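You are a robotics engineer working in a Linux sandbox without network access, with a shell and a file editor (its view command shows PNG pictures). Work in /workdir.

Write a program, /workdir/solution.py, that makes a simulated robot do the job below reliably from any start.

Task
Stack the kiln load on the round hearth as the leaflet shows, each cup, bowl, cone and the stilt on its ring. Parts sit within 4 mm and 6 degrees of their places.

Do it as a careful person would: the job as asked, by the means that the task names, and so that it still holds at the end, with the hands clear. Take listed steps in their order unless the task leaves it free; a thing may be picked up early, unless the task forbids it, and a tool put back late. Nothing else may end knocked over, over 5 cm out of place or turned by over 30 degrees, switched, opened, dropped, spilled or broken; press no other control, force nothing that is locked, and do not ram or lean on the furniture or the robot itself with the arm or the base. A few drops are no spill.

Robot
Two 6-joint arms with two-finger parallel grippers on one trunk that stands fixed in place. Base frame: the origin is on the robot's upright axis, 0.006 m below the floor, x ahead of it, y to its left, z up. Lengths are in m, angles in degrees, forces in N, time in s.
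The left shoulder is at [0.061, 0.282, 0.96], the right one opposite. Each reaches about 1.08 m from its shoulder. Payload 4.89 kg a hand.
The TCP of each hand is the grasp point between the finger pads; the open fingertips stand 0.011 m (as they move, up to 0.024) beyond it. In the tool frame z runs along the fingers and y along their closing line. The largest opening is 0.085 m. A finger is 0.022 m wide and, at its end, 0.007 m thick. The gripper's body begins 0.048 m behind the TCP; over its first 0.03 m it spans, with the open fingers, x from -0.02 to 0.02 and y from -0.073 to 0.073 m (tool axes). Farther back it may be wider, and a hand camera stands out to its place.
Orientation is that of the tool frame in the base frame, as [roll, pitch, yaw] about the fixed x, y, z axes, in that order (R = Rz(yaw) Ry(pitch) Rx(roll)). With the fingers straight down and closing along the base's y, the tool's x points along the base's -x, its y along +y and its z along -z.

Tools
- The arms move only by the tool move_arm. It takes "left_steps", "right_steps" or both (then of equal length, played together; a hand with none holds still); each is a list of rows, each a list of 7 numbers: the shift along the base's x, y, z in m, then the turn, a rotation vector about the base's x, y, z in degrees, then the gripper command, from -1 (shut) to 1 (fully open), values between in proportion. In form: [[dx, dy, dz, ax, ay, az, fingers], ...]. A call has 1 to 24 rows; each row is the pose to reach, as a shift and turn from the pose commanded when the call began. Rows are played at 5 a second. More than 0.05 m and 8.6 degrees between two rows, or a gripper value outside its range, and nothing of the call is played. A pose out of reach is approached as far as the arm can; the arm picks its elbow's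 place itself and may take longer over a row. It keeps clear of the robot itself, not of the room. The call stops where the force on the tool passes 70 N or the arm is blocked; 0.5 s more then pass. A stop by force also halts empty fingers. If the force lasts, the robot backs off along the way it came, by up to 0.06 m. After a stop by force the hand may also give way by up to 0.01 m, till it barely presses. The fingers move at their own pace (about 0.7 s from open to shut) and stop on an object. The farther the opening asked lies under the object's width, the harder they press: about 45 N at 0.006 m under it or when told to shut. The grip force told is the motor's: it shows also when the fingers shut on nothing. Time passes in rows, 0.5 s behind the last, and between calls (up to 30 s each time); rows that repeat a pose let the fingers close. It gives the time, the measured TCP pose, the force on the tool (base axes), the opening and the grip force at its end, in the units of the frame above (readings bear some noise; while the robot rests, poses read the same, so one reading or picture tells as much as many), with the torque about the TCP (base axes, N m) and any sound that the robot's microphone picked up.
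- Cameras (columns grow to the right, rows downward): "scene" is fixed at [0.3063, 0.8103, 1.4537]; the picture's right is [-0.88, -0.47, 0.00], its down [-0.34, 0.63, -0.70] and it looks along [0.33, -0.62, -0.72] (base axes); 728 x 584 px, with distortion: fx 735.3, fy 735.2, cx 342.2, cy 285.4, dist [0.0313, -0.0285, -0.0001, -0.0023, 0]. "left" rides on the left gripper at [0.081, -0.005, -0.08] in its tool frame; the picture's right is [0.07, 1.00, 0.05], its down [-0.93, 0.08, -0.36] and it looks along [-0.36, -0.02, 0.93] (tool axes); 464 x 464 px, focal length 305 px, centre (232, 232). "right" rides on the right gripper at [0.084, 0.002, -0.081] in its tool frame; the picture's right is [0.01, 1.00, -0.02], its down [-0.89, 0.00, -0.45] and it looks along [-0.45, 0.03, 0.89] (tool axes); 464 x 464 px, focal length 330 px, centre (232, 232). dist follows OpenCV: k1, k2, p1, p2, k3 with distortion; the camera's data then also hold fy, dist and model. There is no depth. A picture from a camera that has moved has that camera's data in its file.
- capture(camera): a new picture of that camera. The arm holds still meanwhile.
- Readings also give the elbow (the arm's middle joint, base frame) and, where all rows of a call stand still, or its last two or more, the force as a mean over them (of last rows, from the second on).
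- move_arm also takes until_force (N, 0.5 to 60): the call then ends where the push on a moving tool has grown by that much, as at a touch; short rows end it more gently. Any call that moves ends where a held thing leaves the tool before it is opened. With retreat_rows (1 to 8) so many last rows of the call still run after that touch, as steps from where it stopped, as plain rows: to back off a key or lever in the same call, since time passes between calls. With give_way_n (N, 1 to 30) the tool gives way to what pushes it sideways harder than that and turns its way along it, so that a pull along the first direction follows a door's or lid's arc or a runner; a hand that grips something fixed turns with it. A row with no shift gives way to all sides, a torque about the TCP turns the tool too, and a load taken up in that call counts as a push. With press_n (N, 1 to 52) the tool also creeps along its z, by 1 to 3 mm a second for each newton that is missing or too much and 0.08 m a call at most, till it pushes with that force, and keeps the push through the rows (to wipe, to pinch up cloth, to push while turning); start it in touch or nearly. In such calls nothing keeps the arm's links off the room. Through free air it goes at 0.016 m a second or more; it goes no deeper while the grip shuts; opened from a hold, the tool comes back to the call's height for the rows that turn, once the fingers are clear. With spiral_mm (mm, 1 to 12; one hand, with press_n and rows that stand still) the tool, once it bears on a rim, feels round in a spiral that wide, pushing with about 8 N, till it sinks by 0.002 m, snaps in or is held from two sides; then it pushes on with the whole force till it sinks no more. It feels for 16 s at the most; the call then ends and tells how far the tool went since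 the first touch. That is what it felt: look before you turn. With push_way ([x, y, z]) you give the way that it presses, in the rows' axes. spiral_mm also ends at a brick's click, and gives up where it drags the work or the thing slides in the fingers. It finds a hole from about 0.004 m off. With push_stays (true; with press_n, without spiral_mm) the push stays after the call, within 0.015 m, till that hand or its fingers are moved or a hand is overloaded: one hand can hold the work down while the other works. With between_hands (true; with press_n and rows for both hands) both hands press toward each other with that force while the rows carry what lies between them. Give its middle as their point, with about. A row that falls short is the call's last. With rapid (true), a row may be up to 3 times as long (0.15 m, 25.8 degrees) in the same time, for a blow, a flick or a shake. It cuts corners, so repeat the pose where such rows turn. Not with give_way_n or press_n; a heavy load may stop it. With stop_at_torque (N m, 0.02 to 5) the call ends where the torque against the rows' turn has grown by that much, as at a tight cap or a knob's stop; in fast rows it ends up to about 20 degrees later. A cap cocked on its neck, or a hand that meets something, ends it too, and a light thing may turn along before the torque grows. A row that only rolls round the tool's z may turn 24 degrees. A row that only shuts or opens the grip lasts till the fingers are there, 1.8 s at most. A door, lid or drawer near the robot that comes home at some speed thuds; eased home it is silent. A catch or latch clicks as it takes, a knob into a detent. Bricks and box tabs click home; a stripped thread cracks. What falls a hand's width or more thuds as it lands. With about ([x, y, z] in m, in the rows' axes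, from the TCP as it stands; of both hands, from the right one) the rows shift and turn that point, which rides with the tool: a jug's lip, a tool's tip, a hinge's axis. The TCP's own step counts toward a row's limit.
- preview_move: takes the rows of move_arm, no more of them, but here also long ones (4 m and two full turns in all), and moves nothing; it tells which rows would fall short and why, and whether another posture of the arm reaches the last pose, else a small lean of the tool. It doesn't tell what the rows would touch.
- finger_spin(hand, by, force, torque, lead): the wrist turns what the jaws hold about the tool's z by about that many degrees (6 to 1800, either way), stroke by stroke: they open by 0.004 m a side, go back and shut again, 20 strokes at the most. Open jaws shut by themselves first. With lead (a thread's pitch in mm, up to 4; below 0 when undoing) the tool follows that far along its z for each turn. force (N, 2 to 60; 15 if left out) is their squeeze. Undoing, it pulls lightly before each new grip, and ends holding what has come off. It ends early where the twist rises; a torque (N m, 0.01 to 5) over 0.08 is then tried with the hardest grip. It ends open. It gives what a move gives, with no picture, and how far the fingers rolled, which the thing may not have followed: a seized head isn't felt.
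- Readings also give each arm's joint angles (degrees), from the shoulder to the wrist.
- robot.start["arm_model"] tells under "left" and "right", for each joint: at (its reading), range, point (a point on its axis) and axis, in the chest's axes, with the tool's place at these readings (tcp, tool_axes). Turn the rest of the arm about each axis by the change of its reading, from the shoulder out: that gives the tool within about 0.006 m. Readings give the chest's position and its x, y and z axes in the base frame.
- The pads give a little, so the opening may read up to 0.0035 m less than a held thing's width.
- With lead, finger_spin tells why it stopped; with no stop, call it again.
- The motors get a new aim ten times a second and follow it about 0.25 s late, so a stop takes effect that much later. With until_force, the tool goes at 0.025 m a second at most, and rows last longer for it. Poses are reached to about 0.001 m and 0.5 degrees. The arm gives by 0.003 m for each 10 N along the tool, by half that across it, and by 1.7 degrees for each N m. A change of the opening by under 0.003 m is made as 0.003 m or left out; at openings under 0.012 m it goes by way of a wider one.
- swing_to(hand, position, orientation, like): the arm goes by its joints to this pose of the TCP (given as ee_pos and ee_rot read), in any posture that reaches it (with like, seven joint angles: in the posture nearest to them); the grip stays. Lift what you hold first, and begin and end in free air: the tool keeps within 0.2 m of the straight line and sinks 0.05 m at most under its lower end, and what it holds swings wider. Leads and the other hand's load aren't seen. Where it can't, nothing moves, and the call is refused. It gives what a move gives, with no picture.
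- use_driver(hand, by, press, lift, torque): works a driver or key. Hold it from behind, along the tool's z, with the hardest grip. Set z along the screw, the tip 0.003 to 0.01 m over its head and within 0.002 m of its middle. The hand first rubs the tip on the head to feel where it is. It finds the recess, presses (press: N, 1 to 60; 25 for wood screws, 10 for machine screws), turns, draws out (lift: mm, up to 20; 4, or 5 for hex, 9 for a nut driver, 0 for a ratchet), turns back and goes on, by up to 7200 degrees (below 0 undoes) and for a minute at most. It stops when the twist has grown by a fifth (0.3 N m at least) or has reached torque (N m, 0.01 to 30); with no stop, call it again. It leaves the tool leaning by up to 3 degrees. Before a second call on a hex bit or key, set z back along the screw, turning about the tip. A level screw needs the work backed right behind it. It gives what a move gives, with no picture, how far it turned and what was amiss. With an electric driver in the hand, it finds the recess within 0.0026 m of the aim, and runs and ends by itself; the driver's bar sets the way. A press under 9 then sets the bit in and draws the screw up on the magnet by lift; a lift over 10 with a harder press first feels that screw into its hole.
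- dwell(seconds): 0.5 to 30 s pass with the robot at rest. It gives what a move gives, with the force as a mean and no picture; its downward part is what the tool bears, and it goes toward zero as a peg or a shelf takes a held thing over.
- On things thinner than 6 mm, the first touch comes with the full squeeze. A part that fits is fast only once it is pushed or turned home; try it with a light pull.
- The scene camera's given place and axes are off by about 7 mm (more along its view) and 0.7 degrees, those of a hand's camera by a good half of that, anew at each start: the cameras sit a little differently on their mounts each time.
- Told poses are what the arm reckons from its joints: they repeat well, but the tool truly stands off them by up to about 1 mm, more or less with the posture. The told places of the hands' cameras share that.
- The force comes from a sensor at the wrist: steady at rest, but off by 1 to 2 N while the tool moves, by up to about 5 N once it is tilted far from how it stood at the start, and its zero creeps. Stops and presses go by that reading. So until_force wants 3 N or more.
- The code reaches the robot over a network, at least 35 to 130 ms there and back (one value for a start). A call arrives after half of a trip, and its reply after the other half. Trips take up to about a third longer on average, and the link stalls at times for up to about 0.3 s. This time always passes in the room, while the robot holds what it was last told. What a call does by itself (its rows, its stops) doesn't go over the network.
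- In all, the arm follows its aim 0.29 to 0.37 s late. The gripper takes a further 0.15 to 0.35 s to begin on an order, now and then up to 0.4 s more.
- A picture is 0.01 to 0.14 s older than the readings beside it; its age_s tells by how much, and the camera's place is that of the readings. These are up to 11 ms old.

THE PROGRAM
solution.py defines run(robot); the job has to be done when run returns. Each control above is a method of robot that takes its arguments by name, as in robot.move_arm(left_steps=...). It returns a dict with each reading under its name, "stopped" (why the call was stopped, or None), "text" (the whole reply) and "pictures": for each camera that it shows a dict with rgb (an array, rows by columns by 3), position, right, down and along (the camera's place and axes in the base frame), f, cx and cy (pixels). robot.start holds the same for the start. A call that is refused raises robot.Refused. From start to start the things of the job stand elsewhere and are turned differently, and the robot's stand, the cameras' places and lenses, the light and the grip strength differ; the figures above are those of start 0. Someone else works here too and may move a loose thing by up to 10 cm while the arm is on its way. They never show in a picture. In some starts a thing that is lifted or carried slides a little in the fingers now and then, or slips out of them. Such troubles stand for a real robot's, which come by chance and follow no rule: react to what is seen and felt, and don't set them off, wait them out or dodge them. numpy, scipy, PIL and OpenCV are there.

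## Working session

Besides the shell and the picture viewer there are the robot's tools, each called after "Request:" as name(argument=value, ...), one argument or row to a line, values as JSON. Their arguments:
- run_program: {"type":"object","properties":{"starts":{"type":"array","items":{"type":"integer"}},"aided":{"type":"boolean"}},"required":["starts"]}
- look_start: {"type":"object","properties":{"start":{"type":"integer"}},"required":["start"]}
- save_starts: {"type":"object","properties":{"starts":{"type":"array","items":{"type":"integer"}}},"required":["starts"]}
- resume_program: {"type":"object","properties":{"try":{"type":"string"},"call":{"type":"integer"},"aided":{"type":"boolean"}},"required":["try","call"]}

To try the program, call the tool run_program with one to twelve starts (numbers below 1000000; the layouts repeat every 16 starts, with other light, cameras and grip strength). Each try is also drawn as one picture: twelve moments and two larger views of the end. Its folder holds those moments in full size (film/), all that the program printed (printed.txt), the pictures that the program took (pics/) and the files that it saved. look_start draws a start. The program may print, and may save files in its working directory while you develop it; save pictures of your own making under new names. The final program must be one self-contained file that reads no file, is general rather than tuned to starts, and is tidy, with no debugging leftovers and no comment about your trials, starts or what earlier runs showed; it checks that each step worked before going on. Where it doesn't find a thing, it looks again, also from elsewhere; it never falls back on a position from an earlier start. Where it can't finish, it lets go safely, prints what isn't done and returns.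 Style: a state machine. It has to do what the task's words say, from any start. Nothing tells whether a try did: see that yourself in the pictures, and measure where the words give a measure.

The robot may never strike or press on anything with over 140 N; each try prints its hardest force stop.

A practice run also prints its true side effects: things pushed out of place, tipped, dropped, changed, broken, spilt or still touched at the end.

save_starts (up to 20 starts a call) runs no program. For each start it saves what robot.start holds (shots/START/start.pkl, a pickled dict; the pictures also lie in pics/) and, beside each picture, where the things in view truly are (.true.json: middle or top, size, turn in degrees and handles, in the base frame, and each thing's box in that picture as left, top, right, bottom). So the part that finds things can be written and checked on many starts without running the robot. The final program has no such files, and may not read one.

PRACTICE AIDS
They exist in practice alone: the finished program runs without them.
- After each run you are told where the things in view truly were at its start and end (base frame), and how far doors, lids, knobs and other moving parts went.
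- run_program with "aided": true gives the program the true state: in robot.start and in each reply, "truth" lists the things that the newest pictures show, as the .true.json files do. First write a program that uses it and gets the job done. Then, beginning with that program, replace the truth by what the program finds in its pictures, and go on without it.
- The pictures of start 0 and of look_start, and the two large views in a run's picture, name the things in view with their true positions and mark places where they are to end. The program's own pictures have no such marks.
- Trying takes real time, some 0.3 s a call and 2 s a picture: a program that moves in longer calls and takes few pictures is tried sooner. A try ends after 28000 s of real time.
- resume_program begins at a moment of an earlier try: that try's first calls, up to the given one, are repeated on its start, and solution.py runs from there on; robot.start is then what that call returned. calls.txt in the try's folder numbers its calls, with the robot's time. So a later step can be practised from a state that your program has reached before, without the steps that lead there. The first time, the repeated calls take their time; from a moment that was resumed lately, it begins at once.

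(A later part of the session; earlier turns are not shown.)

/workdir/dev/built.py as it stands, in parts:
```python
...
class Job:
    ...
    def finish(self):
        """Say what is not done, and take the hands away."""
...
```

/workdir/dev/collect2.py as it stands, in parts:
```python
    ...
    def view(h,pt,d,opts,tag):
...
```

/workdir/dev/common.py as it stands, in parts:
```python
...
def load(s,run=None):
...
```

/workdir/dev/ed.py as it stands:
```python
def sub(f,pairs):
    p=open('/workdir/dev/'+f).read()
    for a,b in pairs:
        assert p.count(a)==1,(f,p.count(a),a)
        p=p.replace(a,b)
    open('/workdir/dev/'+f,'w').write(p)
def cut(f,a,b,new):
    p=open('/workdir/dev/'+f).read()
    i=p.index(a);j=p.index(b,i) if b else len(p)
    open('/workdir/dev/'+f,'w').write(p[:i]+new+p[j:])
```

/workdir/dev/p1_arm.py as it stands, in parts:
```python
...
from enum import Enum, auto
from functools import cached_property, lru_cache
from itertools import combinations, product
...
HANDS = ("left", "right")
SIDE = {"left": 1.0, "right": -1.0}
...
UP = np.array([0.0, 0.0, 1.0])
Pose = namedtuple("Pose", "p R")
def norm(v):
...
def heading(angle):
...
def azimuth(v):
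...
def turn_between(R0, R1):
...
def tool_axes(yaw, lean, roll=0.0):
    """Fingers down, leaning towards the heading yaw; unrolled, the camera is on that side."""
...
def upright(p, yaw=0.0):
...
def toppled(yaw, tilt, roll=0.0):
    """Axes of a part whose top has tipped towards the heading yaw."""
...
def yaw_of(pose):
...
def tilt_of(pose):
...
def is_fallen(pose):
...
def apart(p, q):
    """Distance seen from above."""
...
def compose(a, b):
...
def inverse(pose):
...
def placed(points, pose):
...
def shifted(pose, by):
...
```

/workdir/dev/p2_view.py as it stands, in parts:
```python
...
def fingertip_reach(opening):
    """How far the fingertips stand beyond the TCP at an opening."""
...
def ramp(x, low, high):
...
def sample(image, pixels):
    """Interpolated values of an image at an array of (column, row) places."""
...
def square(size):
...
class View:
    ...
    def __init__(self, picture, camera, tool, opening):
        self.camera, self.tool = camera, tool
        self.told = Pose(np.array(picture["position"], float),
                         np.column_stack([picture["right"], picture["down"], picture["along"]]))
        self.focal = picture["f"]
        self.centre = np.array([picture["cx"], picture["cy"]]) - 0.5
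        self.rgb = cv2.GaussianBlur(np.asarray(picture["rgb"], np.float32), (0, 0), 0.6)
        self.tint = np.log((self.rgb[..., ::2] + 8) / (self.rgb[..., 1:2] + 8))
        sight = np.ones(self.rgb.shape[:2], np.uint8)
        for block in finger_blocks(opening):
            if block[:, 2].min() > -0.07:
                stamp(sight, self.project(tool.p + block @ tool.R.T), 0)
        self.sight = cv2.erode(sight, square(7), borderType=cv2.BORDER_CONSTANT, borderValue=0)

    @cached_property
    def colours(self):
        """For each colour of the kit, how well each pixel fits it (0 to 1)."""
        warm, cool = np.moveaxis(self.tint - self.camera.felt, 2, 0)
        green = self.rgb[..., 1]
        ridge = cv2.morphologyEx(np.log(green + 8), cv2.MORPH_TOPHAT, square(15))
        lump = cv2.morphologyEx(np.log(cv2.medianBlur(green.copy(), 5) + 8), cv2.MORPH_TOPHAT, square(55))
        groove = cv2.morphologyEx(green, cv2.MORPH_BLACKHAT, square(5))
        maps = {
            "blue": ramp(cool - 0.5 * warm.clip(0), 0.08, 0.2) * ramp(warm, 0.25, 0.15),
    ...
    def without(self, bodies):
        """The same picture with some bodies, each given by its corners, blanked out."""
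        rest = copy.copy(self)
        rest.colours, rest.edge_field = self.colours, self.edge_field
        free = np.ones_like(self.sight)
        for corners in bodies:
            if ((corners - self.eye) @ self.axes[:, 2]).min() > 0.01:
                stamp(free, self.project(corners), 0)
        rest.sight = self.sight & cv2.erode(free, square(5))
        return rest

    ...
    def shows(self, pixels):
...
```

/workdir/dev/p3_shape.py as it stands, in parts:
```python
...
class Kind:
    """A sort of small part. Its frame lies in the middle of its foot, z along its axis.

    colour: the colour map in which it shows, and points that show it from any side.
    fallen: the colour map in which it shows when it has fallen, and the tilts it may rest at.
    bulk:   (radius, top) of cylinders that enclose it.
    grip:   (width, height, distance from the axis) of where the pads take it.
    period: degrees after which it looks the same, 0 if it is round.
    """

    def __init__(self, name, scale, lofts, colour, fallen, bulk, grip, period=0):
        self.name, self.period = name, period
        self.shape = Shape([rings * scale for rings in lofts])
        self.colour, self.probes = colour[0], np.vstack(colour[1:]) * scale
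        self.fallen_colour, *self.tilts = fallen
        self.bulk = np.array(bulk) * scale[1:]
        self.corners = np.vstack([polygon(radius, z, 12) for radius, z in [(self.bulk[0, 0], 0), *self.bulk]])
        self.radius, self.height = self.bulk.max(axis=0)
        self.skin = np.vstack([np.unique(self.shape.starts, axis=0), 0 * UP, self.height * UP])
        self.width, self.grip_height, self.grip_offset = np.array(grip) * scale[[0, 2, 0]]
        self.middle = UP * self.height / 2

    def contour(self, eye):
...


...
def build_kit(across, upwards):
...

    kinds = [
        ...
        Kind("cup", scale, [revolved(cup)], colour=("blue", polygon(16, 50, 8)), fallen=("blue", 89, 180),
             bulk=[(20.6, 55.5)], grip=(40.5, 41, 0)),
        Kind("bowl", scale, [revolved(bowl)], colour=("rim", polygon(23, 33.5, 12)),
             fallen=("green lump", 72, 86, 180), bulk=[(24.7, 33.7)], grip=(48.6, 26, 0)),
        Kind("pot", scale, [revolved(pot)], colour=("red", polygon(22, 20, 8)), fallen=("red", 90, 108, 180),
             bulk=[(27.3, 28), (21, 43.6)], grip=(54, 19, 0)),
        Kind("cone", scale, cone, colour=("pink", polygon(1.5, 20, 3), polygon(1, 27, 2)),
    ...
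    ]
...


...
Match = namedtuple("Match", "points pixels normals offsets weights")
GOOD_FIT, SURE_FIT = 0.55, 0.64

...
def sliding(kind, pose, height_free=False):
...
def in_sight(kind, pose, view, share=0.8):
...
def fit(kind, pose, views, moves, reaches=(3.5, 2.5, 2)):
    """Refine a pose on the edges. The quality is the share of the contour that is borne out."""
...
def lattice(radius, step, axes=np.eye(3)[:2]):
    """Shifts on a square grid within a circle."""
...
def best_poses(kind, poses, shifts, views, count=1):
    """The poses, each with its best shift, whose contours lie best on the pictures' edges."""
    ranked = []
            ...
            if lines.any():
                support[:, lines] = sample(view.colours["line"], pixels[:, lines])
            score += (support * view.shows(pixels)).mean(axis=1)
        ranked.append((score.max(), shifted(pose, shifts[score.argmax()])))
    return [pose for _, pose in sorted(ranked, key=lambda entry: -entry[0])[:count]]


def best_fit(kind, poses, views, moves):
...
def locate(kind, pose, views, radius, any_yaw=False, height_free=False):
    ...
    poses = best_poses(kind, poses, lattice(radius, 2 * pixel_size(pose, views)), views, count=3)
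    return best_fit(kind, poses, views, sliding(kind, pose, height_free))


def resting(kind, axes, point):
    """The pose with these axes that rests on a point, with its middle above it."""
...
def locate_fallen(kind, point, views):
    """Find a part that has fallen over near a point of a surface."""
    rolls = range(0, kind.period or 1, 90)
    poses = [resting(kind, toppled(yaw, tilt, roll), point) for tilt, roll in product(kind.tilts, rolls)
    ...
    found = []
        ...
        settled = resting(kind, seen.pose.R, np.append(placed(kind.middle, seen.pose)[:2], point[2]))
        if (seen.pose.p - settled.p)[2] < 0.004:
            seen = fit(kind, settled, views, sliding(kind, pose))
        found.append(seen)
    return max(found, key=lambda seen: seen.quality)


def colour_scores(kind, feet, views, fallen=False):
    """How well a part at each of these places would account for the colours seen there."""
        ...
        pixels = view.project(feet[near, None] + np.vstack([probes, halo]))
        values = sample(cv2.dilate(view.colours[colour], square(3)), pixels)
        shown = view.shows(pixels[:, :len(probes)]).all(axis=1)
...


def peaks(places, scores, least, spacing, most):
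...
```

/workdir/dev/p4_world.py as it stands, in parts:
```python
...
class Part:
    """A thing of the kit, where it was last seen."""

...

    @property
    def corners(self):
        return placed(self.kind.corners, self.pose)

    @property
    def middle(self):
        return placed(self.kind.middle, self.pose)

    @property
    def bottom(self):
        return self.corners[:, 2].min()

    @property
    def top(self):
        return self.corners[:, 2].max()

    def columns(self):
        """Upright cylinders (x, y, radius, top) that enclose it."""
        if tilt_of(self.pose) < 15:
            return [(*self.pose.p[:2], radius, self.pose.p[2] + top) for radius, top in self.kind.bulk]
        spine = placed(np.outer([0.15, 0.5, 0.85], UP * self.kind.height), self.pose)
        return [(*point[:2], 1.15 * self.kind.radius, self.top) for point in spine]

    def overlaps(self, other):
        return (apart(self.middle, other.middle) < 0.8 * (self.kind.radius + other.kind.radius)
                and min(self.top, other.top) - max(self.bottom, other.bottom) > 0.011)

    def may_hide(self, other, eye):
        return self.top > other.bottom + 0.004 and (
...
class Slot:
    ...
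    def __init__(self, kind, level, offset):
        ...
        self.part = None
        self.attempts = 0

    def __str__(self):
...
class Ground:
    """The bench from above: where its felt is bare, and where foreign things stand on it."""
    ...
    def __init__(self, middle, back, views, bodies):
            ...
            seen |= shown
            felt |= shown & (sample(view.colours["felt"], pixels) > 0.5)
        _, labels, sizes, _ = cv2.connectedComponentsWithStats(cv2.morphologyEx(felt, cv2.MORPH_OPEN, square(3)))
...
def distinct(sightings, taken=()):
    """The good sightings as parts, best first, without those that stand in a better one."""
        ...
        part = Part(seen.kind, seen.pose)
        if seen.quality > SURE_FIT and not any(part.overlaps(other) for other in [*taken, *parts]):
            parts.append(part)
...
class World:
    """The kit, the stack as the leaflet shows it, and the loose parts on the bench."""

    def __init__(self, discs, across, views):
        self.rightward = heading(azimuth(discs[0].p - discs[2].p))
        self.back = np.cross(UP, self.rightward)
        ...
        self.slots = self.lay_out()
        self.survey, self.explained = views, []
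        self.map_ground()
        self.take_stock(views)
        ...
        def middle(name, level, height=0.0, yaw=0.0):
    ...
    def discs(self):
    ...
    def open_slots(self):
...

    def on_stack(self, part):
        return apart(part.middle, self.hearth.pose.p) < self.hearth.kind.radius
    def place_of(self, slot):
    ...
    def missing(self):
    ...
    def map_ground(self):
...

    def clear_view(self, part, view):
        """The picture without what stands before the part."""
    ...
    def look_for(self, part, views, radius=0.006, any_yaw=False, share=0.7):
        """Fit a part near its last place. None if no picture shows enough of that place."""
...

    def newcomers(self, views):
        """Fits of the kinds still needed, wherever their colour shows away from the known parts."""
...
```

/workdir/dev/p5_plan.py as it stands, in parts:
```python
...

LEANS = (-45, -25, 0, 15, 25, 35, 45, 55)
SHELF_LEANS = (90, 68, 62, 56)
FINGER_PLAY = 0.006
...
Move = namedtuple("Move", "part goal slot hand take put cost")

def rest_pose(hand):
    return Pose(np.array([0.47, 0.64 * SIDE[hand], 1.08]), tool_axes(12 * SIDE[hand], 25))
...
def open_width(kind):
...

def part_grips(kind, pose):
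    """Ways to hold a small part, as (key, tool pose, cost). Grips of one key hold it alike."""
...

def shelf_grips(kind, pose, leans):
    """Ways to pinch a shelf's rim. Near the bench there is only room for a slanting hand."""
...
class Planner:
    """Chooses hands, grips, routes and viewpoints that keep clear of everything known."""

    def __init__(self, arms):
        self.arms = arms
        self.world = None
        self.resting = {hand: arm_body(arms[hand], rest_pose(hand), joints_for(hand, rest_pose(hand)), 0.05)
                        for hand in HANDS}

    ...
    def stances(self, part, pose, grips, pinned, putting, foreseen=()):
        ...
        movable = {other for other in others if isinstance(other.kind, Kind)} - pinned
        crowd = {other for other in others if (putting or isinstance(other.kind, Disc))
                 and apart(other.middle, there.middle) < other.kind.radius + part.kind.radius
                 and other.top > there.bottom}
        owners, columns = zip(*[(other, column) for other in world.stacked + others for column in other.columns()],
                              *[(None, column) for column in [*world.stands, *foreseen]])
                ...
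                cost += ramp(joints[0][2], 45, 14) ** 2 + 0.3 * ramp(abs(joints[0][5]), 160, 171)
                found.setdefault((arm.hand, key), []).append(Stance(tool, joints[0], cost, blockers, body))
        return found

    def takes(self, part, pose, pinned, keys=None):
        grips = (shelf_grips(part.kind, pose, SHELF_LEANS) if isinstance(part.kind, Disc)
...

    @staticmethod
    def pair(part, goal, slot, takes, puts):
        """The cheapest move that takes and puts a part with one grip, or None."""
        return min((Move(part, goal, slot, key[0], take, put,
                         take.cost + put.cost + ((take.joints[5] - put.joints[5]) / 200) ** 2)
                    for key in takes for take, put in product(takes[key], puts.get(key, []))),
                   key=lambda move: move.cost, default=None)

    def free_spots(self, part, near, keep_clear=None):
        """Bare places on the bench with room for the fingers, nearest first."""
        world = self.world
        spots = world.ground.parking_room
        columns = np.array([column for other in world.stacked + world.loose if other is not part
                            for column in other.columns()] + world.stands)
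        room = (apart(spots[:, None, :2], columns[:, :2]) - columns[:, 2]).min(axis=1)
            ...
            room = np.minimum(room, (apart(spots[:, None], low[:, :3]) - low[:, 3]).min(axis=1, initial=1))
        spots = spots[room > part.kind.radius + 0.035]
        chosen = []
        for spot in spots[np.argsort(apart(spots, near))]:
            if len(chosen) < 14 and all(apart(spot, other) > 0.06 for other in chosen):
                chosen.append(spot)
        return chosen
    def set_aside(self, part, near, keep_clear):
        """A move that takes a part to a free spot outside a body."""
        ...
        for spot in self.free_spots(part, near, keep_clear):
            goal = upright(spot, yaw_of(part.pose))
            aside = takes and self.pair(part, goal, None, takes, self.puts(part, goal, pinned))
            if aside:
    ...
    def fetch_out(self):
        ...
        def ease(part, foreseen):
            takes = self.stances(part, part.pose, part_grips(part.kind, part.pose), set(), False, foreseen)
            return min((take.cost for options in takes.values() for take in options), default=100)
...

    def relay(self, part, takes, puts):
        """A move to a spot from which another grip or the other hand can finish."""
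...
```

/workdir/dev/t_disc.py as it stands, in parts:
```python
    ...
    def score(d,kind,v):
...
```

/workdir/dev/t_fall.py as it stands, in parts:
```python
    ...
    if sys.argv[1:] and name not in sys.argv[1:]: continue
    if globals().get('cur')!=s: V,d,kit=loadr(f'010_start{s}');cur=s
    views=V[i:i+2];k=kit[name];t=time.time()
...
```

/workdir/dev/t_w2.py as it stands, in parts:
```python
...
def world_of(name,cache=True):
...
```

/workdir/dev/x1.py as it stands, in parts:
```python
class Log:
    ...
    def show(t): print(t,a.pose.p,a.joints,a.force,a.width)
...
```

View /workdir/dev/a.png

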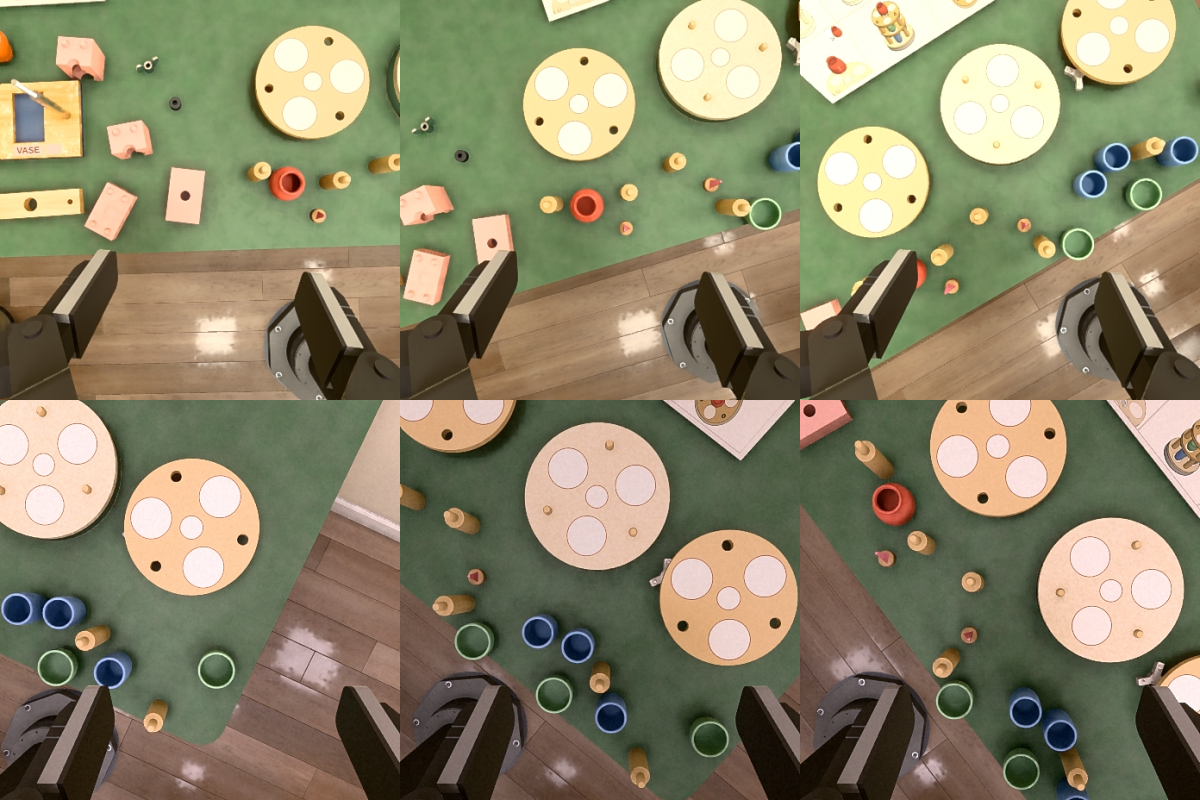

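```bash
cd /workdir/dev && export OMP_NUM_THREADS=1 && python3 - <<'E'
from ed import *
sub('p3_shape.py',[
('''    period: degrees after which it looks the same, 0 if it is round.
''','''    period: degrees after which it looks the same, 0 if it is round.
    sure:   the quality of fit from which it counts as found; rounded rims give faint edges.
'''),
("bulk, grip, period=0):\n        self.name, self.period = name, period","bulk, grip, period=0, sure=0.72):\n        self.name, self.period, self.sure = name, period, sure"),
("grip=(40.5, 41, 0))","grip=(40.5, 41, 0), sure=0.64)"),("grip=(48.6, 26, 0))","grip=(48.6, 26, 0), sure=0.64)"),("grip=(54, 19, 0))","grip=(54, 19, 0), sure=0.64)"),
("GOOD_FIT, SURE_FIT = 0.55, 0.64","FAIR_FIT, GOOD_FIT = 0.45, 0.55"),
('''"""The poses, each with its best shift, whose contours lie best on the pictures' edges."""''','''"""Of all poses under all shifts, those whose contours lie best on the pictures' edges."""'''),
('''        ranked.append((score.max(), shifted(pose, shifts[score.argmax()])))
''','''        for _ in range(max(1, count // len(poses))):
            best = shifts[score.argmax()]
            ranked.append((score.max(), shifted(pose, best)))
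            score[np.linalg.norm(shifts - best, axis=1) < 0.003] = -1
'''),
('''    return best_fit(kind, poses, views, sliding(kind, pose, height_free))''','''    return best_fit(kind, [*poses, pose], views, sliding(kind, pose, height_free))'''),
("rolls = range(0, kind.period or 1, 90)","rolls = range(0, kind.period or 1, 60)"),
])
cut('p4_world.py','    @property\n    def bottom','    def may_hide','''    @property
    def bottom(self):
        return self.pose.p[2] + (self.kind.skin @ self.pose.R[2]).min()

    @property
    def top(self):
        return self.pose.p[2] + (self.kind.skin @ self.pose.R[2]).max()

    @property
    def spine(self):
        return placed(np.outer([0.3, 1, 1.7], self.kind.middle), self.pose)

    def columns(self):
        """Upright cylinders (x, y, radius, top) that enclose it."""
        if is_fallen(self.pose):
            return [(*point[:2], 1.15 * self.kind.radius, self.top) for point in self.spine]
        return [(*self.pose.p[:2], radius, self.pose.p[2] + top) for radius, top in self.kind.bulk]

    def overlaps(self, other):
        radii = self.kind.radius, other.kind.radius
        return ((apart(self.middle, other.middle) < 0.7 * sum(radii)
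                 or apart(self.spine[:, None], other.spine).min() < min(radii))
                and min(self.top, other.top) - max(self.bottom, other.bottom) > 0.012)

''')
sub('p4_world.py',[("seen.quality > SURE_FIT","seen.quality > seen.kind.sure"),
("        self.attempts = 0\n","        self.attempts = self.searches = 0\n"),
('''        self.survey, self.explained = views, []
''','''        self.survey, self.explained, self.leads = views, [], []
'''),
('''"""The kit, the stack as the leaflet shows it, and the loose parts on the bench."""''','''"""The kit, the stack as the leaflet shows it, and the loose parts on the bench.

    leads: places where something has gone astray and that are yet to be searched.
    """'''),
('''    def clear_view(self''','''    def unstack(self, part):
        for slot in self.slots:
            if slot.part is part:
                slot.part = None
                self.loose.append(part)

    def lose(self, part):
        self.unstack(part)
        self.loose.remove(part)
        self.leads.append(part.middle)

    def clear_view(self'''),
])
cut('p4_world.py','    def newcomers(self',None,'''    def vacant(self, feet):
        """Those of the places on a surface on which no known part stands."""
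        for part in self.stacked + self.loose:
            covered = (apart(feet, part.middle) < part.kind.radius) & (feet[:, 2] < part.top - 0.003)
            feet = feet[~covered]
        return feet

    def newcomers(self, views, feet):
        """Fits of the kinds still needed, standing wherever their colour shows."""
        feet = self.vacant(feet)
        rest = [view.without([part.corners for part in self.stacked + self.loose
                              if part.top > feet[:, 2].max(initial=0) + 0.003]) for view in views]
        sightings = []
        for kind in dict.fromkeys(slot.kind for slot in self.open_slots if isinstance(slot.kind, Kind)):
            for foot in peaks(feet, colour_scores(kind, feet, rest), 0.35, 0.02, 24):
                sightings.append(self.look_for(Part(kind, upright(foot)), views, 0.014, any_yaw=True))
        return [seen for seen in sightings if seen]

    def casualties(self, views, feet):
        """Fits of the missing kinds and their look-alikes, lying wherever their colour shows."""
        feet = self.vacant(feet)
        rest = [view.without([part.corners for part in self.stacked + self.loose
                              if part.top > feet[:, 2].max(initial=0) + 0.003]) for view in views]
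        colours = {kind.fallen_colour for kind in self.missing() if isinstance(kind, Kind)}
        sightings = []
        for kind in [kind for kind in self.kit.values() if isinstance(kind, Kind) and kind.fallen_colour in colours]:
            for point in peaks(feet, colour_scores(kind, feet, rest, fallen=True), 0.35, 0.025, 12):
                seen = locate_fallen(kind, point, rest)
                if seen.quality > FAIR_FIT:
                    again = locate_fallen(kind, np.append(placed(kind.middle, seen.pose)[:2], point[2]), rest)
                    sightings += [seen, again]
        return [seen for seen in sightings if sum(in_sight(seen.kind, seen.pose, view, 0.5) for view in rest) > 1]

    def confirm(self, parts, views):
        """See that parts are still there. Returns those that the pictures do not show."""
        unseen = []
        for part in [part for part in parts if isinstance(part.kind, Kind)]:
            seen = self.look_for(part, views, 0.012)
            if seen is None:
                unseen.append(part)
            elif seen.quality < seen.kind.sure - 0.17:
                self.lose(part)
            elif part in self.loose or apart(seen.pose.p, part.pose.p) > 0.003:
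                self.unstack(part)
                part.pose = seen.pose
        return unseen

    def admit(self, sightings, unseen):
        """List newly seen parts. One too many of a kind is one that has been moved here."""
        for part in distinct(sightings, self.stacked + self.loose):
            moved = [old for old in unseen if old.kind is part.kind and old in self.loose
                     and apart(old.middle, part.middle) < 0.12]
            if moved and not self.missing()[part.kind]:
                self.loose.remove(min(moved, key=lambda old: apart(old.middle, part.middle)))
            if self.missing()[part.kind]:
                self.loose.append(part)

    def take_stock(self, views, thorough=False):
        """Bring the list of parts up to date; if thorough, also what lies on a disc or has fallen."""
        before = list(self.loose)
        unseen = self.confirm(self.loose + (self.stacked if thorough else []), views)
        surfaces = [self.ground.standing_room]
        if thorough:
            surfaces += [disc.pose.p + lattice(disc.kind.radius, Ground.CELL)
                         for disc in self.discs[-1:] + self.loose if isinstance(disc.kind, Disc)]
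        sightings = [seen for feet in surfaces for seen in self.newcomers(views, feet)]
        if thorough:
            sightings += [seen for feet in surfaces for seen in self.casualties(views, feet)]
        self.admit(sightings, unseen)
        if not set(self.loose) <= set(before):
            self.map_ground()
''')
E
(python3 t_w2.py 008_start0 009_start{1,2,3,4} 010_start{9,10} & sleep 2; python3 t_w2.py 009_start{5,6,7,8} 010_start{11,12,13,15}; wait)
```

```text
008_start0 across 1.1159 up 0.9987 (true 0.9910) bench 677.3 (true 677.5) {} 22s
009_start1 across 1.0933 up 1.1406 (true 1.1351) bench 758.6 (true 758.5) {} 29s
009_start2 across 0.9600 up 0.8830 (true 0.8829) bench 721.8 (true 722.5) {} 23s
009_start3 across 0.9843 up 1.0007 (true 0.9910) bench 698.3 (true 698.5) {} 23s
009_start4 across 1.0911 up 1.0378 (true 1.0450) bench 800.5 (true 801.0) {} 20s
010_start9 across 1.0232 up 0.8932 (true 0.8829) bench 647.1 (true 647.5) {} 23s
010_start10 across 0.9221 up 0.9493 (true 0.9189) bench 643.0 (true 644.5) {} 23sbash:  3724 Killed                     python3 t_w2.py 009_start{5,6,7,8} 010_start{11,12,13,15}
```

```bash
cd /workdir/dev && export OMP_NUM_THREADS=1 && python3 - <<'E'
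from ed import *
cut('p2_view.py','    @cached_property\n    def colours','    @property\n    def eye','''    def lightness_over(self, size, smoothing=1):
        """How much lighter each pixel is than its surroundings within a size."""
        level = np.log(cv2.medianBlur(self.rgb[..., 1].copy(), smoothing) + 8)
        return cv2.morphologyEx(level, cv2.MORPH_TOPHAT, square(size))

    def colour(self, name):
        """How well each pixel fits a colour of the kit (0 to 255)."""
        def tan():
            return ramp(warm, 0.12, 0.24) * ramp(warm - cool, 0.18, 0.32) * ramp(warm, 0.9, 0.7)

        def greenish():
            return ramp(warm, 0.33, 0.22) * ramp(cool, 0.2, 0.1)

        recipes = {
            "blue": lambda: ramp(cool - 0.5 * warm.clip(0), 0.08, 0.2) * ramp(warm, 0.25, 0.15),
            "tan": tan,
            "red": lambda: ramp(warm, 0.5, 0.7) * ramp(warm - cool, 0.45, 0.7),
            "pink": lambda: ramp(warm, 0.3, 0.5) * ramp(warm + cool, 0.42, 0.65),
            "white": lambda: (ramp(warm, 0.03, 0.09) * ramp(cool, -0.08, -0.02)
                              * ramp(warm - cool, 0.45, 0.33) * ramp(green, 110, 150)),
            "green rim": lambda: ramp(self.lightness_over(15), 0.1, 0.25) * greenish(),
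            "green lump": lambda: ramp(self.lightness_over(55, 5), 0.1, 0.3) * greenish(),
            "tan lump": lambda: ramp(self.lightness_over(55, 5), 0.1, 0.3) * tan(),
            "felt": lambda: ramp(np.hypot(warm, cool), 0.22, 0.12) * ramp(green, 25, 40),
            "line": lambda: 1.5 * cv2.GaussianBlur(
                ramp(cv2.morphologyEx(green, cv2.MORPH_BLACKHAT, square(5)), 6, 25), (0, 0), 1.2),
        }
        if name not in self.maps:
            warm, cool = np.moveaxis(self.tint - self.camera.felt, 2, 0)
            green = self.rgb[..., 1]
            self.maps[name] = (255 * recipes[name]().clip(0, 1)).astype(np.uint8)
        return self.maps[name]

    @property
    def tint(self):
        return np.log((self.rgb[..., ::2] + 8) / (self.rgb[..., 1:2] + 8))

    @property
    def edge_field(self):
        """Edge strength and direction, as a vector at twice the gradient's angle."""
        if "edges" not in self.maps:
            level = 22 * np.sqrt(self.rgb + 8)
            dx, dy = (cv2.Sobel(level, cv2.CV_32F, *order) / 4 for order in ((1, 0), (0, 1)))
            field = np.dstack([(dx * dx - dy * dy).sum(axis=2), 2 * (dx * dy).sum(axis=2)])
            power = (dx * dx + dy * dy).sum(axis=2)
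            field /= (0.5 * (power + cv2.dilate(power, square(3))) + 200)[..., None]
            self.maps["edges"] = cv2.GaussianBlur(field, (0, 0), 0.8)
        return self.maps["edges"]

''')
sub('p2_view.py',[("        self.tint = np.log((self.rgb[..., ::2] + 8) / (self.rgb[..., 1:2] + 8))\n","        self.maps = {}\n"),
("        rest.colours, rest.edge_field = self.colours, self.edge_field\n","")])
sub('p1_arm.py',[("from functools import cached_property, lru_cache","from functools import lru_cache")])
sub('p3_shape.py',[('sample(view.colours["line"], pixels[:, lines])','sample(view.colour("line"), pixels[:, lines]) / 255'),
('sample(cv2.dilate(view.colours[colour], square(3)), pixels)','sample(cv2.dilate(view.colour(colour), square(3)), pixels) / 255'),('colour=("rim"','colour=("green rim"')])
sub('p4_world.py',[('sample(view.colours["felt"], pixels) > 0.5','sample(view.colour("felt"), pixels) > 127')])
cut('p4_world.py','    def vacant(','    def confirm','''    def unexplained(self, views, feet):
        """The pictures, and the places on a surface, without the known parts that rise above it."""
        parts = [part for part in self.stacked + self.loose if part.top > feet[0, 2] + 0.0125]
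        for part in parts:
            feet = feet[apart(feet, part.middle) > part.kind.radius]
        return [view.without([part.corners for part in parts]) for view in views], feet

    def newcomers(self, views, surface):
        """Fits of the kinds still needed, standing wherever their colour shows."""
        rest, feet = self.unexplained(views, surface)
        return [self.look_for(Part(kind, upright(foot)), views, 0.014, any_yaw=True)
                for kind in dict.fromkeys(slot.kind for slot in self.open_slots if isinstance(slot.kind, Kind))
                for foot in peaks(feet, colour_scores(kind, feet, rest), 0.38, 0.02, 20)]

    def casualties(self, views, surface):
        """Fits of the missing kinds and their look-alikes, lying wherever their colour shows."""
        rest, feet = self.unexplained(views, surface)
        colours = {kind.fallen_colour for kind in self.missing() if isinstance(kind, Kind)}
        sightings = []
        for kind in [kind for kind in self.kit.values() if isinstance(kind, Kind) and kind.fallen_colour in colours]:
            for point in peaks(feet, colour_scores(kind, feet, rest, fallen=True), 0.35, 0.025, 12):
                seen = locate_fallen(kind, point, rest)
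                if seen.quality > FAIR_FIT:
                    again = locate_fallen(kind, np.append(placed(kind.middle, seen.pose)[:2], point[2]), rest)
                    sightings += [seen, again]
        return [seen for seen in sightings if sum(in_sight(seen.kind, seen.pose, view, 0.5) for view in rest) > 1]

''')
cut('p4_world.py','    def take_stock(',None,'''    def take_stock(self, views, thorough=False):
        """Bring the list of parts up to date; if thorough, also what is on a disc or has fallen."""
        before = set(self.loose)
        unseen = self.confirm(self.loose + (self.uncovered if thorough else []), views)
        sightings = self.newcomers(views, self.ground.standing_room)
        if thorough:
            sightings += self.casualties(views, self.ground.standing_room)
            for disc in [part for part in self.discs[-1:] + self.loose if isinstance(part.kind, Disc)]:
                top = disc.pose.p + lattice(disc.kind.radius, Ground.CELL)
                sightings += self.newcomers(views, top) + self.casualties(views, top)
            sightings += [self.look_for(Part(slot.kind, self.place_of(slot)), views, 0.012, any_yaw=True)
                          for slot in self.ready_slots if isinstance(slot.kind, Kind)]
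        self.admit(filter(None, sightings), unseen)
        if set(self.loose) - before:
            self.map_ground()
''')
sub('p4_world.py',[('''    def on_stack(self''','''    @property
    def ready_slots(self):
        """The open places on the topmost disc."""
        return [slot for slot in self.open_slots if slot.level == len(self.discs) - 1]

    @property
    def uncovered(self):
        """The stacked parts on the topmost disc."""
        return [slot.part for slot in self.slots if slot.part and slot.level == len(self.discs) - 1]

    def on_stack(self''')])

# planner
sub('p5_plan.py',[("LEANS = (-45, -25, 0, 15, 25, 35, 45, 55)\n","STANDING_LEANS = (-45, -25, 0, 15, 25, 35, 45, 55)\nFALLEN_LEANS = range(-175, 180, 10)\n"),
('''        self.world = None
''','''        self.world = None
        self.mishaps = []
'''),
('''"""Chooses hands, grips, routes and viewpoints that keep clear of everything known."""''','''"""Chooses hands, grips, routes and viewpoints that keep clear of everything known.

    mishaps: tool poses at which something went wrong, and which are shunned from then on.
    """'''),
('''        crowd = {other for other in others if (putting or isinstance(other.kind, Disc))
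                 and apart(other.middle, there.middle) < other.kind.radius + part.kind.radius
                 and other.top > there.bottom}
''','''        crowd = {other for other in others if (putting or is_shelf or isinstance(other.kind, Disc))
                 and apart(other.spine[:, None], there.spine).min() < other.kind.radius + part.kind.radius
                 and other.top > there.bottom + 0.004}
'''),
('''                found.setdefault(''','''                cost += sum(3 for bad in self.mishaps
                            if apart(bad.p, tool.p) < 0.015 and norm(turn_between(bad.R, tool.R)) < 25)
                found.setdefault('''),
('''        spots = spots[room > part.kind.radius + 0.035]
        chosen = []
        for spot in spots[np.argsort(apart(spots, near))]:
            if len(chosen) < 14 and all(apart(spot, other) > 0.06 for other in chosen):
''','''        spots = spots[room > max(part.kind.radius, is_fallen(part.pose) * part.kind.height / 2) + 0.035]
        chosen, shunned = [], [bad.p for bad in self.mishaps]
        for spot in spots[np.argsort(apart(spots, near))]:
            if len(chosen) < 14 and all(apart(spot, other) > 0.06 for other in chosen + shunned):
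'''),
("            goal = upright(spot, yaw_of(part.pose))\n            aside = takes and self.pair(part, goal, None, takes, self.puts(part, goal, pinned))",
 "            goal = resting(part.kind, part.pose.R, spot)\n            aside = self.pair(part, goal, None, takes, self.puts(part, goal, pinned, takes))"),
("part_grips(part.kind, part.pose), set()","self.grips(part, part.pose), set()"),
])
cut('p5_plan.py','def part_grips','def shelf_grips','''def part_grips(kind, pose, fallen):
    """Ways to hold a small part, as (key, tool pose, cost). Grips of one key hold it alike."""
    floor, tip = Part(kind, pose).bottom, fingertip_reach(kind.width)
    height = max(kind.grip_height, 0.012) if fallen else kind.grip_height
    spins = range(0, 360, 60 if kind.grip_offset else 15)
    for spin, lean in product(spins, FALLEN_LEANS if fallen else STANDING_LEANS):
        R = pose.R @ tool_axes(spin, lean)
        if R[2, 2] < -0.3 and abs(R[2, 1]) < 0.135:
            pad = kind.grip_offset * heading(spin + 3 * (spin % 120)) + UP * height
            tool = Pose(placed(pad, pose) - (tip - 0.011) * R[:, 2], R)
            lowest = tool.p[2] + tip * R[2, 2] - np.abs(R[2, :2]) @ [0.011, open_width(kind) / 2 + 0.0075]
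            yield ((lean, spin % kind.period if kind.period else 0),
                   shifted(tool, UP * max(0, floor + 0.0025 - lowest)),
                   ((math.degrees(math.asin(R[2, 0])) - 25) / 60) ** 2)


''')
cut('p5_plan.py','    def takes(self','    @staticmethod\n    def pair','''    @staticmethod
    def grips(part, pose, partners=None, shelf_leans=SHELF_LEANS):
        """Grips on a part at a pose; with partners, only those that hold it as one of these stances."""
        grips = (shelf_grips(part.kind, pose, shelf_leans) if isinstance(part.kind, Disc)
                 else part_grips(part.kind, pose, is_fallen(part.pose)))
        return [grip for grip in grips if partners is None or any((hand, grip[0]) in partners for hand in HANDS)]

    def takes(self, part, pose, pinned, partners=None):
        return self.stances(part, pose, self.grips(part, pose, partners), pinned, False)

    def puts(self, part, pose, pinned, partners=None):
        return self.stances(part, pose, self.grips(part, pose, partners, [90]), pinned, True)

''')
cut('p5_plan.py','    def relay(self',None,'''    def handy_spots(self, part, hands):
        """Free spots between a part and where these hands move most freely."""
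        handy = np.array([0.55, 0.4 * np.mean([SIDE[hand] for hand in hands or HANDS]), 0])
        return self.free_spots(part, (part.middle + 2 * handy) / 3)

    def relay(self, part, takes, puts):
        """A move to a spot from which another grip or the other hand can finish."""
        pinned = set(self.world.loose)
        for spot in self.handy_spots(part, {hand for hand, _ in takes} & {hand for hand, _ in puts}):
            for yaw in np.linspace(0, part.kind.period, 6, endpoint=False) if part.kind.period else [0]:
                goal = upright(spot, yaw)
                first = self.pair(part, goal, None, takes, self.puts(part, goal, pinned, takes))
                if first and self.pair(part, None, None, self.takes(part, goal, pinned, puts), puts):
                    return first
        return None

    def stand_up(self, part, takes):
        """A move that stands a fallen part on the bench, or else lays it so that the next one can."""
        kind, pinned = part.kind, set(self.world.loose)
        spots = self.handy_spots(part, {hand for hand, _ in takes})[:6]
        goals = [upright(spot, yaw) for spot in spots for yaw in range(0, kind.period or 1, 40)]
        ends = [self.puts(part, goal, pinned, takes) for goal in goals]
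        move = cheapest(self.pair(part, goal, None, takes, puts) for goal, puts in zip(goals, ends))
        tilt = tilt_of(part.pose) if 60 < tilt_of(part.pose) < 120 else kind.tilts[0]
        roll = 180 if kind.grip_offset else 180 - azimuth(part.pose.R[2]) if kind.period else 0
        for spot in spots:
            if move or not takes:
                break
            ends = {key for _, key in self.puts(part, upright(spot), pinned)}
            options = []
            for goal in [resting(kind, toppled(yaw, tilt, roll), spot) for yaw in range(0, 360, 30)]:
                first = self.pair(part, goal, None, takes, self.puts(part, goal, pinned, takes))
                if first:
                    sequels = self.takes(part, goal, pinned, set(product(HANDS, ends)))
                    options += [first._replace(cost=first.cost + take.cost)
                                for stances in sequels.values() for take in stances]
            move = cheapest(options)
        return move

    def fill(self, slot, pinned):
        """The cheapest move that fills a slot or brings a part to where it can."""
        goal = self.world.place_of(slot)
        options = [(part, self.puts(part, goal, pinned)) for part in self.world.loose
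                   if part.kind is slot.kind and not is_fallen(part.pose)]
        move = cheapest(self.pair(part, goal, slot, self.takes(part, part.pose, pinned, puts), puts)
                        for part, puts in options)
        return move or cheapest(self.relay(part, self.takes(part, part.pose, pinned), puts)
                                for part, puts in options if puts and isinstance(part.kind, Kind))

    def unblocked(self, propose):
        """The proposed move, or one that first takes a part out of its way; None if there is none."""
        pinned = set()
        for _ in range(4):
            move = propose(pinned)
            blockers = move and [part for part in self.world.loose if part in move.take.blockers | move.put.blockers]
            if not blockers:
                return move
            for blocker in blockers:
                aside = self.set_aside(blocker, blocker.middle, np.vstack([move.take.body, move.put.body]))
                if aside:
                    return aside
            pinned.update(blockers)
        return None

    def next_move(self, slot):
        """The next move towards filling a slot. What has fallen over is stood up first."""
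        for part in self.world.loose:
            if isinstance(part.kind, Kind) and is_fallen(part.pose):
                move = self.unblocked(lambda pinned: self.stand_up(part, self.takes(part, part.pose, pinned)))
                if move:
                    return move
        return self.unblocked(lambda pinned: self.fill(slot, pinned))
''')
sub('p5_plan.py',[('''        return min((Move(part, goal, slot, key[0], take, put,
                         take.cost + put.cost + ((take.joints[5] - put.joints[5]) / 200) ** 2)
                    for key in takes for take, put in product(takes[key], puts.get(key, []))),
                   key=lambda move: move.cost, default=None)
''','''        return cheapest(Move(part, goal, slot, key[0], take, put,
                             take.cost + put.cost + ((take.joints[5] - put.joints[5]) / 200) ** 2)
                        for key in takes for take, put in product(takes[key], puts.get(key, [])))
'''),('''def rest_pose(hand):''','''def cheapest(moves):
    return min(filter(None, moves), key=lambda move: move.cost, default=None)


def rest_pose(hand):''')])
E
cat > t_up.py <<'E'
from t_w2 import *
class FA:
    def __init__(s,h,v):
        s.hand=h;s.mount=compose(inverse(v.tool),v.told)
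for s in sys.argv[1:]:
    t=time.time();w,V,d=world_of(f'010_start{s}')
    print('==',s,{k.name:n for k,n in w.missing().items()},'%.0fs'%(time.time()-t))
    P=Planner({h:FA(h,[v for v in V if v.info['hand']==h][0]) for h in HANDS});P.world=w
    G=[v for v in V if v.tag=='grasp'];C=[v for v in V if v.tag=='choose']
    for pair in list(zip(G[::2],G[1::2]))+list(zip(C,C[1:])):
        t=time.time();b=set(w.loose);w.take_stock(list(pair),True)
        new=[(p.kind.name,round(tilt_of(p.pose))) for p in w.loose if p not in b];gone=[p.kind.name for p in b if p not in w.loose]
        if w.missing() or any(n[1] for n in new) or pair[0].tag=='choose' and new: print(V.index(pair[0]),'gone',gone,'new',new,{k.name:n for k,n in w.missing().items()},'%.0fs'%(time.time()-t))
        pair[0].maps.clear();pair[1].maps.clear()
    for _ in range(16):
        t=time.time();m=P.next_move(w.open_slots[0])
        if not m or m.slot: break
        L=lambda R:round(math.degrees(math.asin(R[2,0])))
        print('  ',m.part.kind.name,np.round(m.part.middle[:2],2),round(tilt_of(m.part.pose)),'->',np.round(m.goal.p[:2],2),round(tilt_of(m.goal)),m.hand,L(m.take.tool.R),L(m.put.tool.R),'c%.1f'%m.cost,'%.0fs'%(time.time()-t))
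        m.part.pose=m.goal
    print('  left fallen',[(p.kind.name,np.round(p.middle,3),round(tilt_of(p.pose))) for p in w.loose if is_fallen(p.pose)])
    del w,V,P,G,C
E
python3 t_up.py 9 10 12 13 15
```

```text
Still running in the background as job /tmp/bash_jobs.1000/16fde7b541e8 (pid 3741).
```

```bash
cat /tmp/bash_jobs.1000/16fde7b541e8/std*; free -m
```

```text
               total        used        free      shared  buff/cache   available
Mem:            3983         803        3069          13         331        3180
Swap:              0           0           0
```

```bash
cat /tmp/bash_jobs.1000/16fde7b541e8/std* | cut -c1-170
```

```text
== 9 {'tall prop': 1} 21s
28 gone ['cone'] new [('cone', 0)] {'tall prop': 1} 11s
34 gone ['cup', 'cone', 'cup'] new [('cup', 0), ('tall prop', 0), ('cup', 88), ('cone', 0)] {} 21s
54 gone ['tall prop'] new [('tall prop', 89)] {} 12s
58 gone ['short prop'] new [('short prop', 88)] {} 16s
   cup [0.72 0.08] 88 -> [0.71 0.05] 0 left -23 65 c1.7 1s
   short prop [ 0.86 -0.23] 0 -> [ 0.92 -0.27] 0 right 25 25 c0.0 2s
   pot [0.67 0.28] 0 -> [0.71 0.23] 0 left 15 15 c0.1 3s
   bowl [ 0.75 -0.16] 0 -> [1.   0.01] 0 left 35 35 c3.1 3s
   bowl [ 0.77 -0.23] 0 -> [1.02 0.41] 0 left 35 35 c1.3 3s
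   short prop [ 0.8 -0.2] 88 -> [ 0.84 -0.25] 0 right 63 -25 c1.1 2s
  left fallen [('tall prop', array([ 0.805, -0.035,  0.66 ]), 89)]
== 10 {} 21s
30 gone ['cone', 'cone'] new [('cone', 111), ('cone', 0)] {} 10s
34 gone ['cup'] new [('cup', 87)] {} 3s
58 gone ['tall prop'] new [('tall prop', 90)] {} 11s
62 gone ['short prop'] new [('short prop', 91)] {} 9s
   cup [ 0.76 -0.36] 87 -> [ 0.75 -0.38] 0 right -22 65 c1.3 8s
   bowl [ 0.79 -0.29] 0 -> [ 0.75 -0.29] 0 right 15 15 c0.1 10s
   short prop [ 0.83 -0.3 ] 91 -> [ 1.1 -0.4] 91 right -26 -26 c10.0 9s
   short prop [ 1.07 -0.4 ] 91 -> [ 1.07 -0.4 ] 0 right -36 55 c5.8 9s
  left fallen [('cone', array([0.756, 0.048, 0.65 ]), 111), ('tall prop', array([ 0.94 , -0.437,  0.654]), 90)]
== 12 {} 22s
30 gone ['cone'] new [('cone', 93)] {} 7s
38 gone ['bowl'] new [('bowl', 175)] {} 10s
58 gone ['short prop'] new [('short prop', 90)] {} 16s
   tall prop [ 0.73 -0.61] 0 -> [ 0.97 -0.68] 0 right 25 25 c0.0 3s
   cone [ 0.77 -0.65] 93 -> [ 0.65 -0.45] 93 right 18 18 c0.8 2s
   cone [ 0.67 -0.47] 93 -> [ 0.67 -0.47] 0 right 48 -45 c2.1 1s
   cup [ 0.68 -0.38] 0 -> [ 1.02 -0.45] 0 right 35 35 c0.5 4s
   short prop [ 0.74 -0.41] 90 -> [ 0.87 -0.1 ] 90 right 15 15 c0.9 4s
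   short prop [ 0.87 -0.13] 90 -> [ 1.07 -0.2 ] 0 right 45 -45 c2.1 3s
  left fallen [('bowl', array([0.943, 0.176, 0.74 ]), 175)]
== 13 {} 23s
32 gone ['cone'] new [('cone', 107)] {} 5s
40 gone ['bowl'] new [] {'bowl': 1} 7s
44 gone [] new [] {'bowl': 1} 6s
48 gone [] new [] {'bowl': 1} 9s
52 gone [] new [] {'bowl': 1} 11s
56 gone ['stilt'] new [('stilt', 178)] {'bowl': 1} 23s
60 gone [] new [] {'bowl': 1} 9s
64 gone ['short prop'] new [] {'bowl': 1, 'short prop': 1} 13s
66 gone [] new [] {'bowl': 1, 'short prop': 1} 17s
67 gone [] new [] {'bowl': 1, 'short prop': 1} 14s
68 gone [] new [] {'bowl': 1, 'short prop': 1} 18s
69 gone [] new [] {'bowl': 1, 'short prop': 1} 10s
70 gone [] new [] {'bowl': 1, 'short prop': 1} 12s
71 gone [] new [('short prop', 90)] {'bowl': 1} 18s
72 gone [] new [] {'bowl': 1} 8s
73 gone [] new [] {'bowl': 1} 9s
   stilt [ 0.71 -0.06] 178 -> [ 0.8  -0.34] 90 right -25 65 c2.8 11s
   stilt [ 0.8  -0.33] 90 -> [ 0.8  -0.33] 0 right -25 65 c1.1 11s
   tall prop [ 0.72 -0.25] 0 -> [ 0.78 -0.25] 0 right 25 25 c0.0 12s
   short prop [ 0.7  -0.28] 90 -> [0.64 0.4 ] 0 left -35 55 c3.3 12s
  left fallen [('cone', array([0.81 , 0.19 , 0.791]), 107)]
== 15 {} 23s
28 gone ['cone'] new [('cone', 93)] {} 48s
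36 gone ['cup'] new [('cup', 88)] {} 4s
40 gone ['bowl'] new [('bowl', 73)] {} 7s
44 gone ['bowl'] new [('bowl', 69)] {} 8s
48 gone ['bowl'] new [] {'bowl': 1} 6s
52 gone ['pot'] new [('pot', 91)] {'bowl': 1} 23s
56 gone ['stilt'] new [('stilt', 176)] {'bowl': 1} 20s
60 gone ['tall prop'] new [('tall prop', 90)] {'bowl': 1} 24s
64 gone [] new [] {'bowl': 1} 9s
66 gone [] new [] {'bowl': 1} 9s
67 gone [] new [] {'bowl': 1} 11s
68 gone [] new [] {'bowl': 1} 9s
69 gone [] new [] {'bowl': 1} 8s
70 gone [] new [] {'bowl': 1} 8s
71 gone [] new [] {'bowl': 1} 8s
72 gone [] new [('bowl', 76)] {} 9s
   cone [0.65 0.2 ] 93 -> [1.01 0.19] 0 left 58 -35 c1.8 2s
   cup [0.7  0.06] 88 -> [0.68 0.03] 0 left -23 65 c1.5 1s
   short prop [0.77 0.27] 0 -> [0.89 0.4 ] 0 left 15 15 c0.1 6s
   pot [0.76 0.18] 91 -> [0.74 0.26] 0 left -26 65 c1.6 5s
   cup [ 0.68 -0.11] 0 -> [0.76 0.05] 0 left 25 25 c0.0 7s
   short prop [ 0.74 -0.02] 0 -> [0.73 0.11] 0 left 15 15 c0.1 7s
   stilt [ 0.64 -0.16] 176 -> [ 0.67 -0.07] 90 right -36 55 c2.2 6s
   stilt [ 0.66 -0.06] 90 -> [ 0.66 -0.06] 0 right 65 -25 c1.2 5s
   tall prop [ 0.67 -0.38] 90 -> [ 0.94 -0.36] 90 right 15 15 c1.8 6s
   tall prop [ 0.92 -0.32] 90 -> [ 1.06 -0.54] 0 right 45 -45 c1.7 5s
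  left fallen [('bowl', array([ 0.593, -0.215,  0.789]), 73), ('bowl', array([ 0.608, -0.267,  0.789]), 69), ('bowl', array([ 0.546, -0.389,  0.79 ]), 76)]
```

```bash
cd /workdir/dev && export OMP_NUM_THREADS=1 && python3 - <<'E'
from ed import *
sub('p3_shape.py',[('''        if (seen.pose.p - settled.p)[2] < 0.004:
            seen = fit(kind, settled, views, sliding(kind, pose))
        found.append(seen)
    return max(found, key=lambda seen: seen.quality)''','''        rise = (seen.pose.p - settled.p)[2]
        if rise < 0.004:
            seen = fit(kind, settled, views, sliding(kind, pose))
        found.append(seen._replace(quality=seen.quality - 0.15 * ramp(rise, -0.002, -0.005)))
    return max(found, key=lambda seen: seen.quality)''')])
E
cat > t_mk.py <<'E'
from t_w2 import *
class FA:
    def __init__(s,h,v):
        s.hand=h;s.mount=compose(inverse(v.tool),v.told)
def cached(s):
    w,arms=pickle.load(open(f'/workdir/dev/w{s}.pkl','rb'));P=Planner(arms);P.world=w;return w,P
if __name__=='__main__':
  import t_mk
  for s in sys.argv[1:]:
    w,V,d=world_of(f'010_start{s}')
    arms={h:t_mk.FA(h,[v for v in V if v.info['hand']==h][0]) for h in HANDS}
    G=[v for v in V if v.tag=='grasp'];C=[v for v in V if v.tag=='choose']
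    for pair in list(zip(G[::2],G[1::2]))+list(zip(C,C[1:]))[5:7]:
        w.take_stock(list(pair),True)
    w.survey=[];pickle.dump((w,arms),open(f'w{s}.pkl','wb'))
    print(s,[(p.kind.name,round(tilt_of(p.pose))) for p in w.loose if is_fallen(p.pose)],flush=True)
    del w,V,G,C,d,pair
E
python3 t_mk.py 9 10 12 & sleep 2; python3 t_mk.py 13 15; wait
```

```text
9 [('cup', 88), ('tall prop', 89), ('short prop', 88)]
13 [('cone', 107), ('stilt', 178), ('short prop', 90)]
10 [('cone', 111), ('cup', 87), ('tall prop', 90), ('short prop', 91)]
12 [('cone', 93), ('bowl', 175), ('short prop', 90)]
15 [('cone', 93), ('cup', 88), ('bowl', 73), ('bowl', 69), ('pot', 91), ('stilt', 176), ('tall prop', 90), ('bowl', 76)]
```

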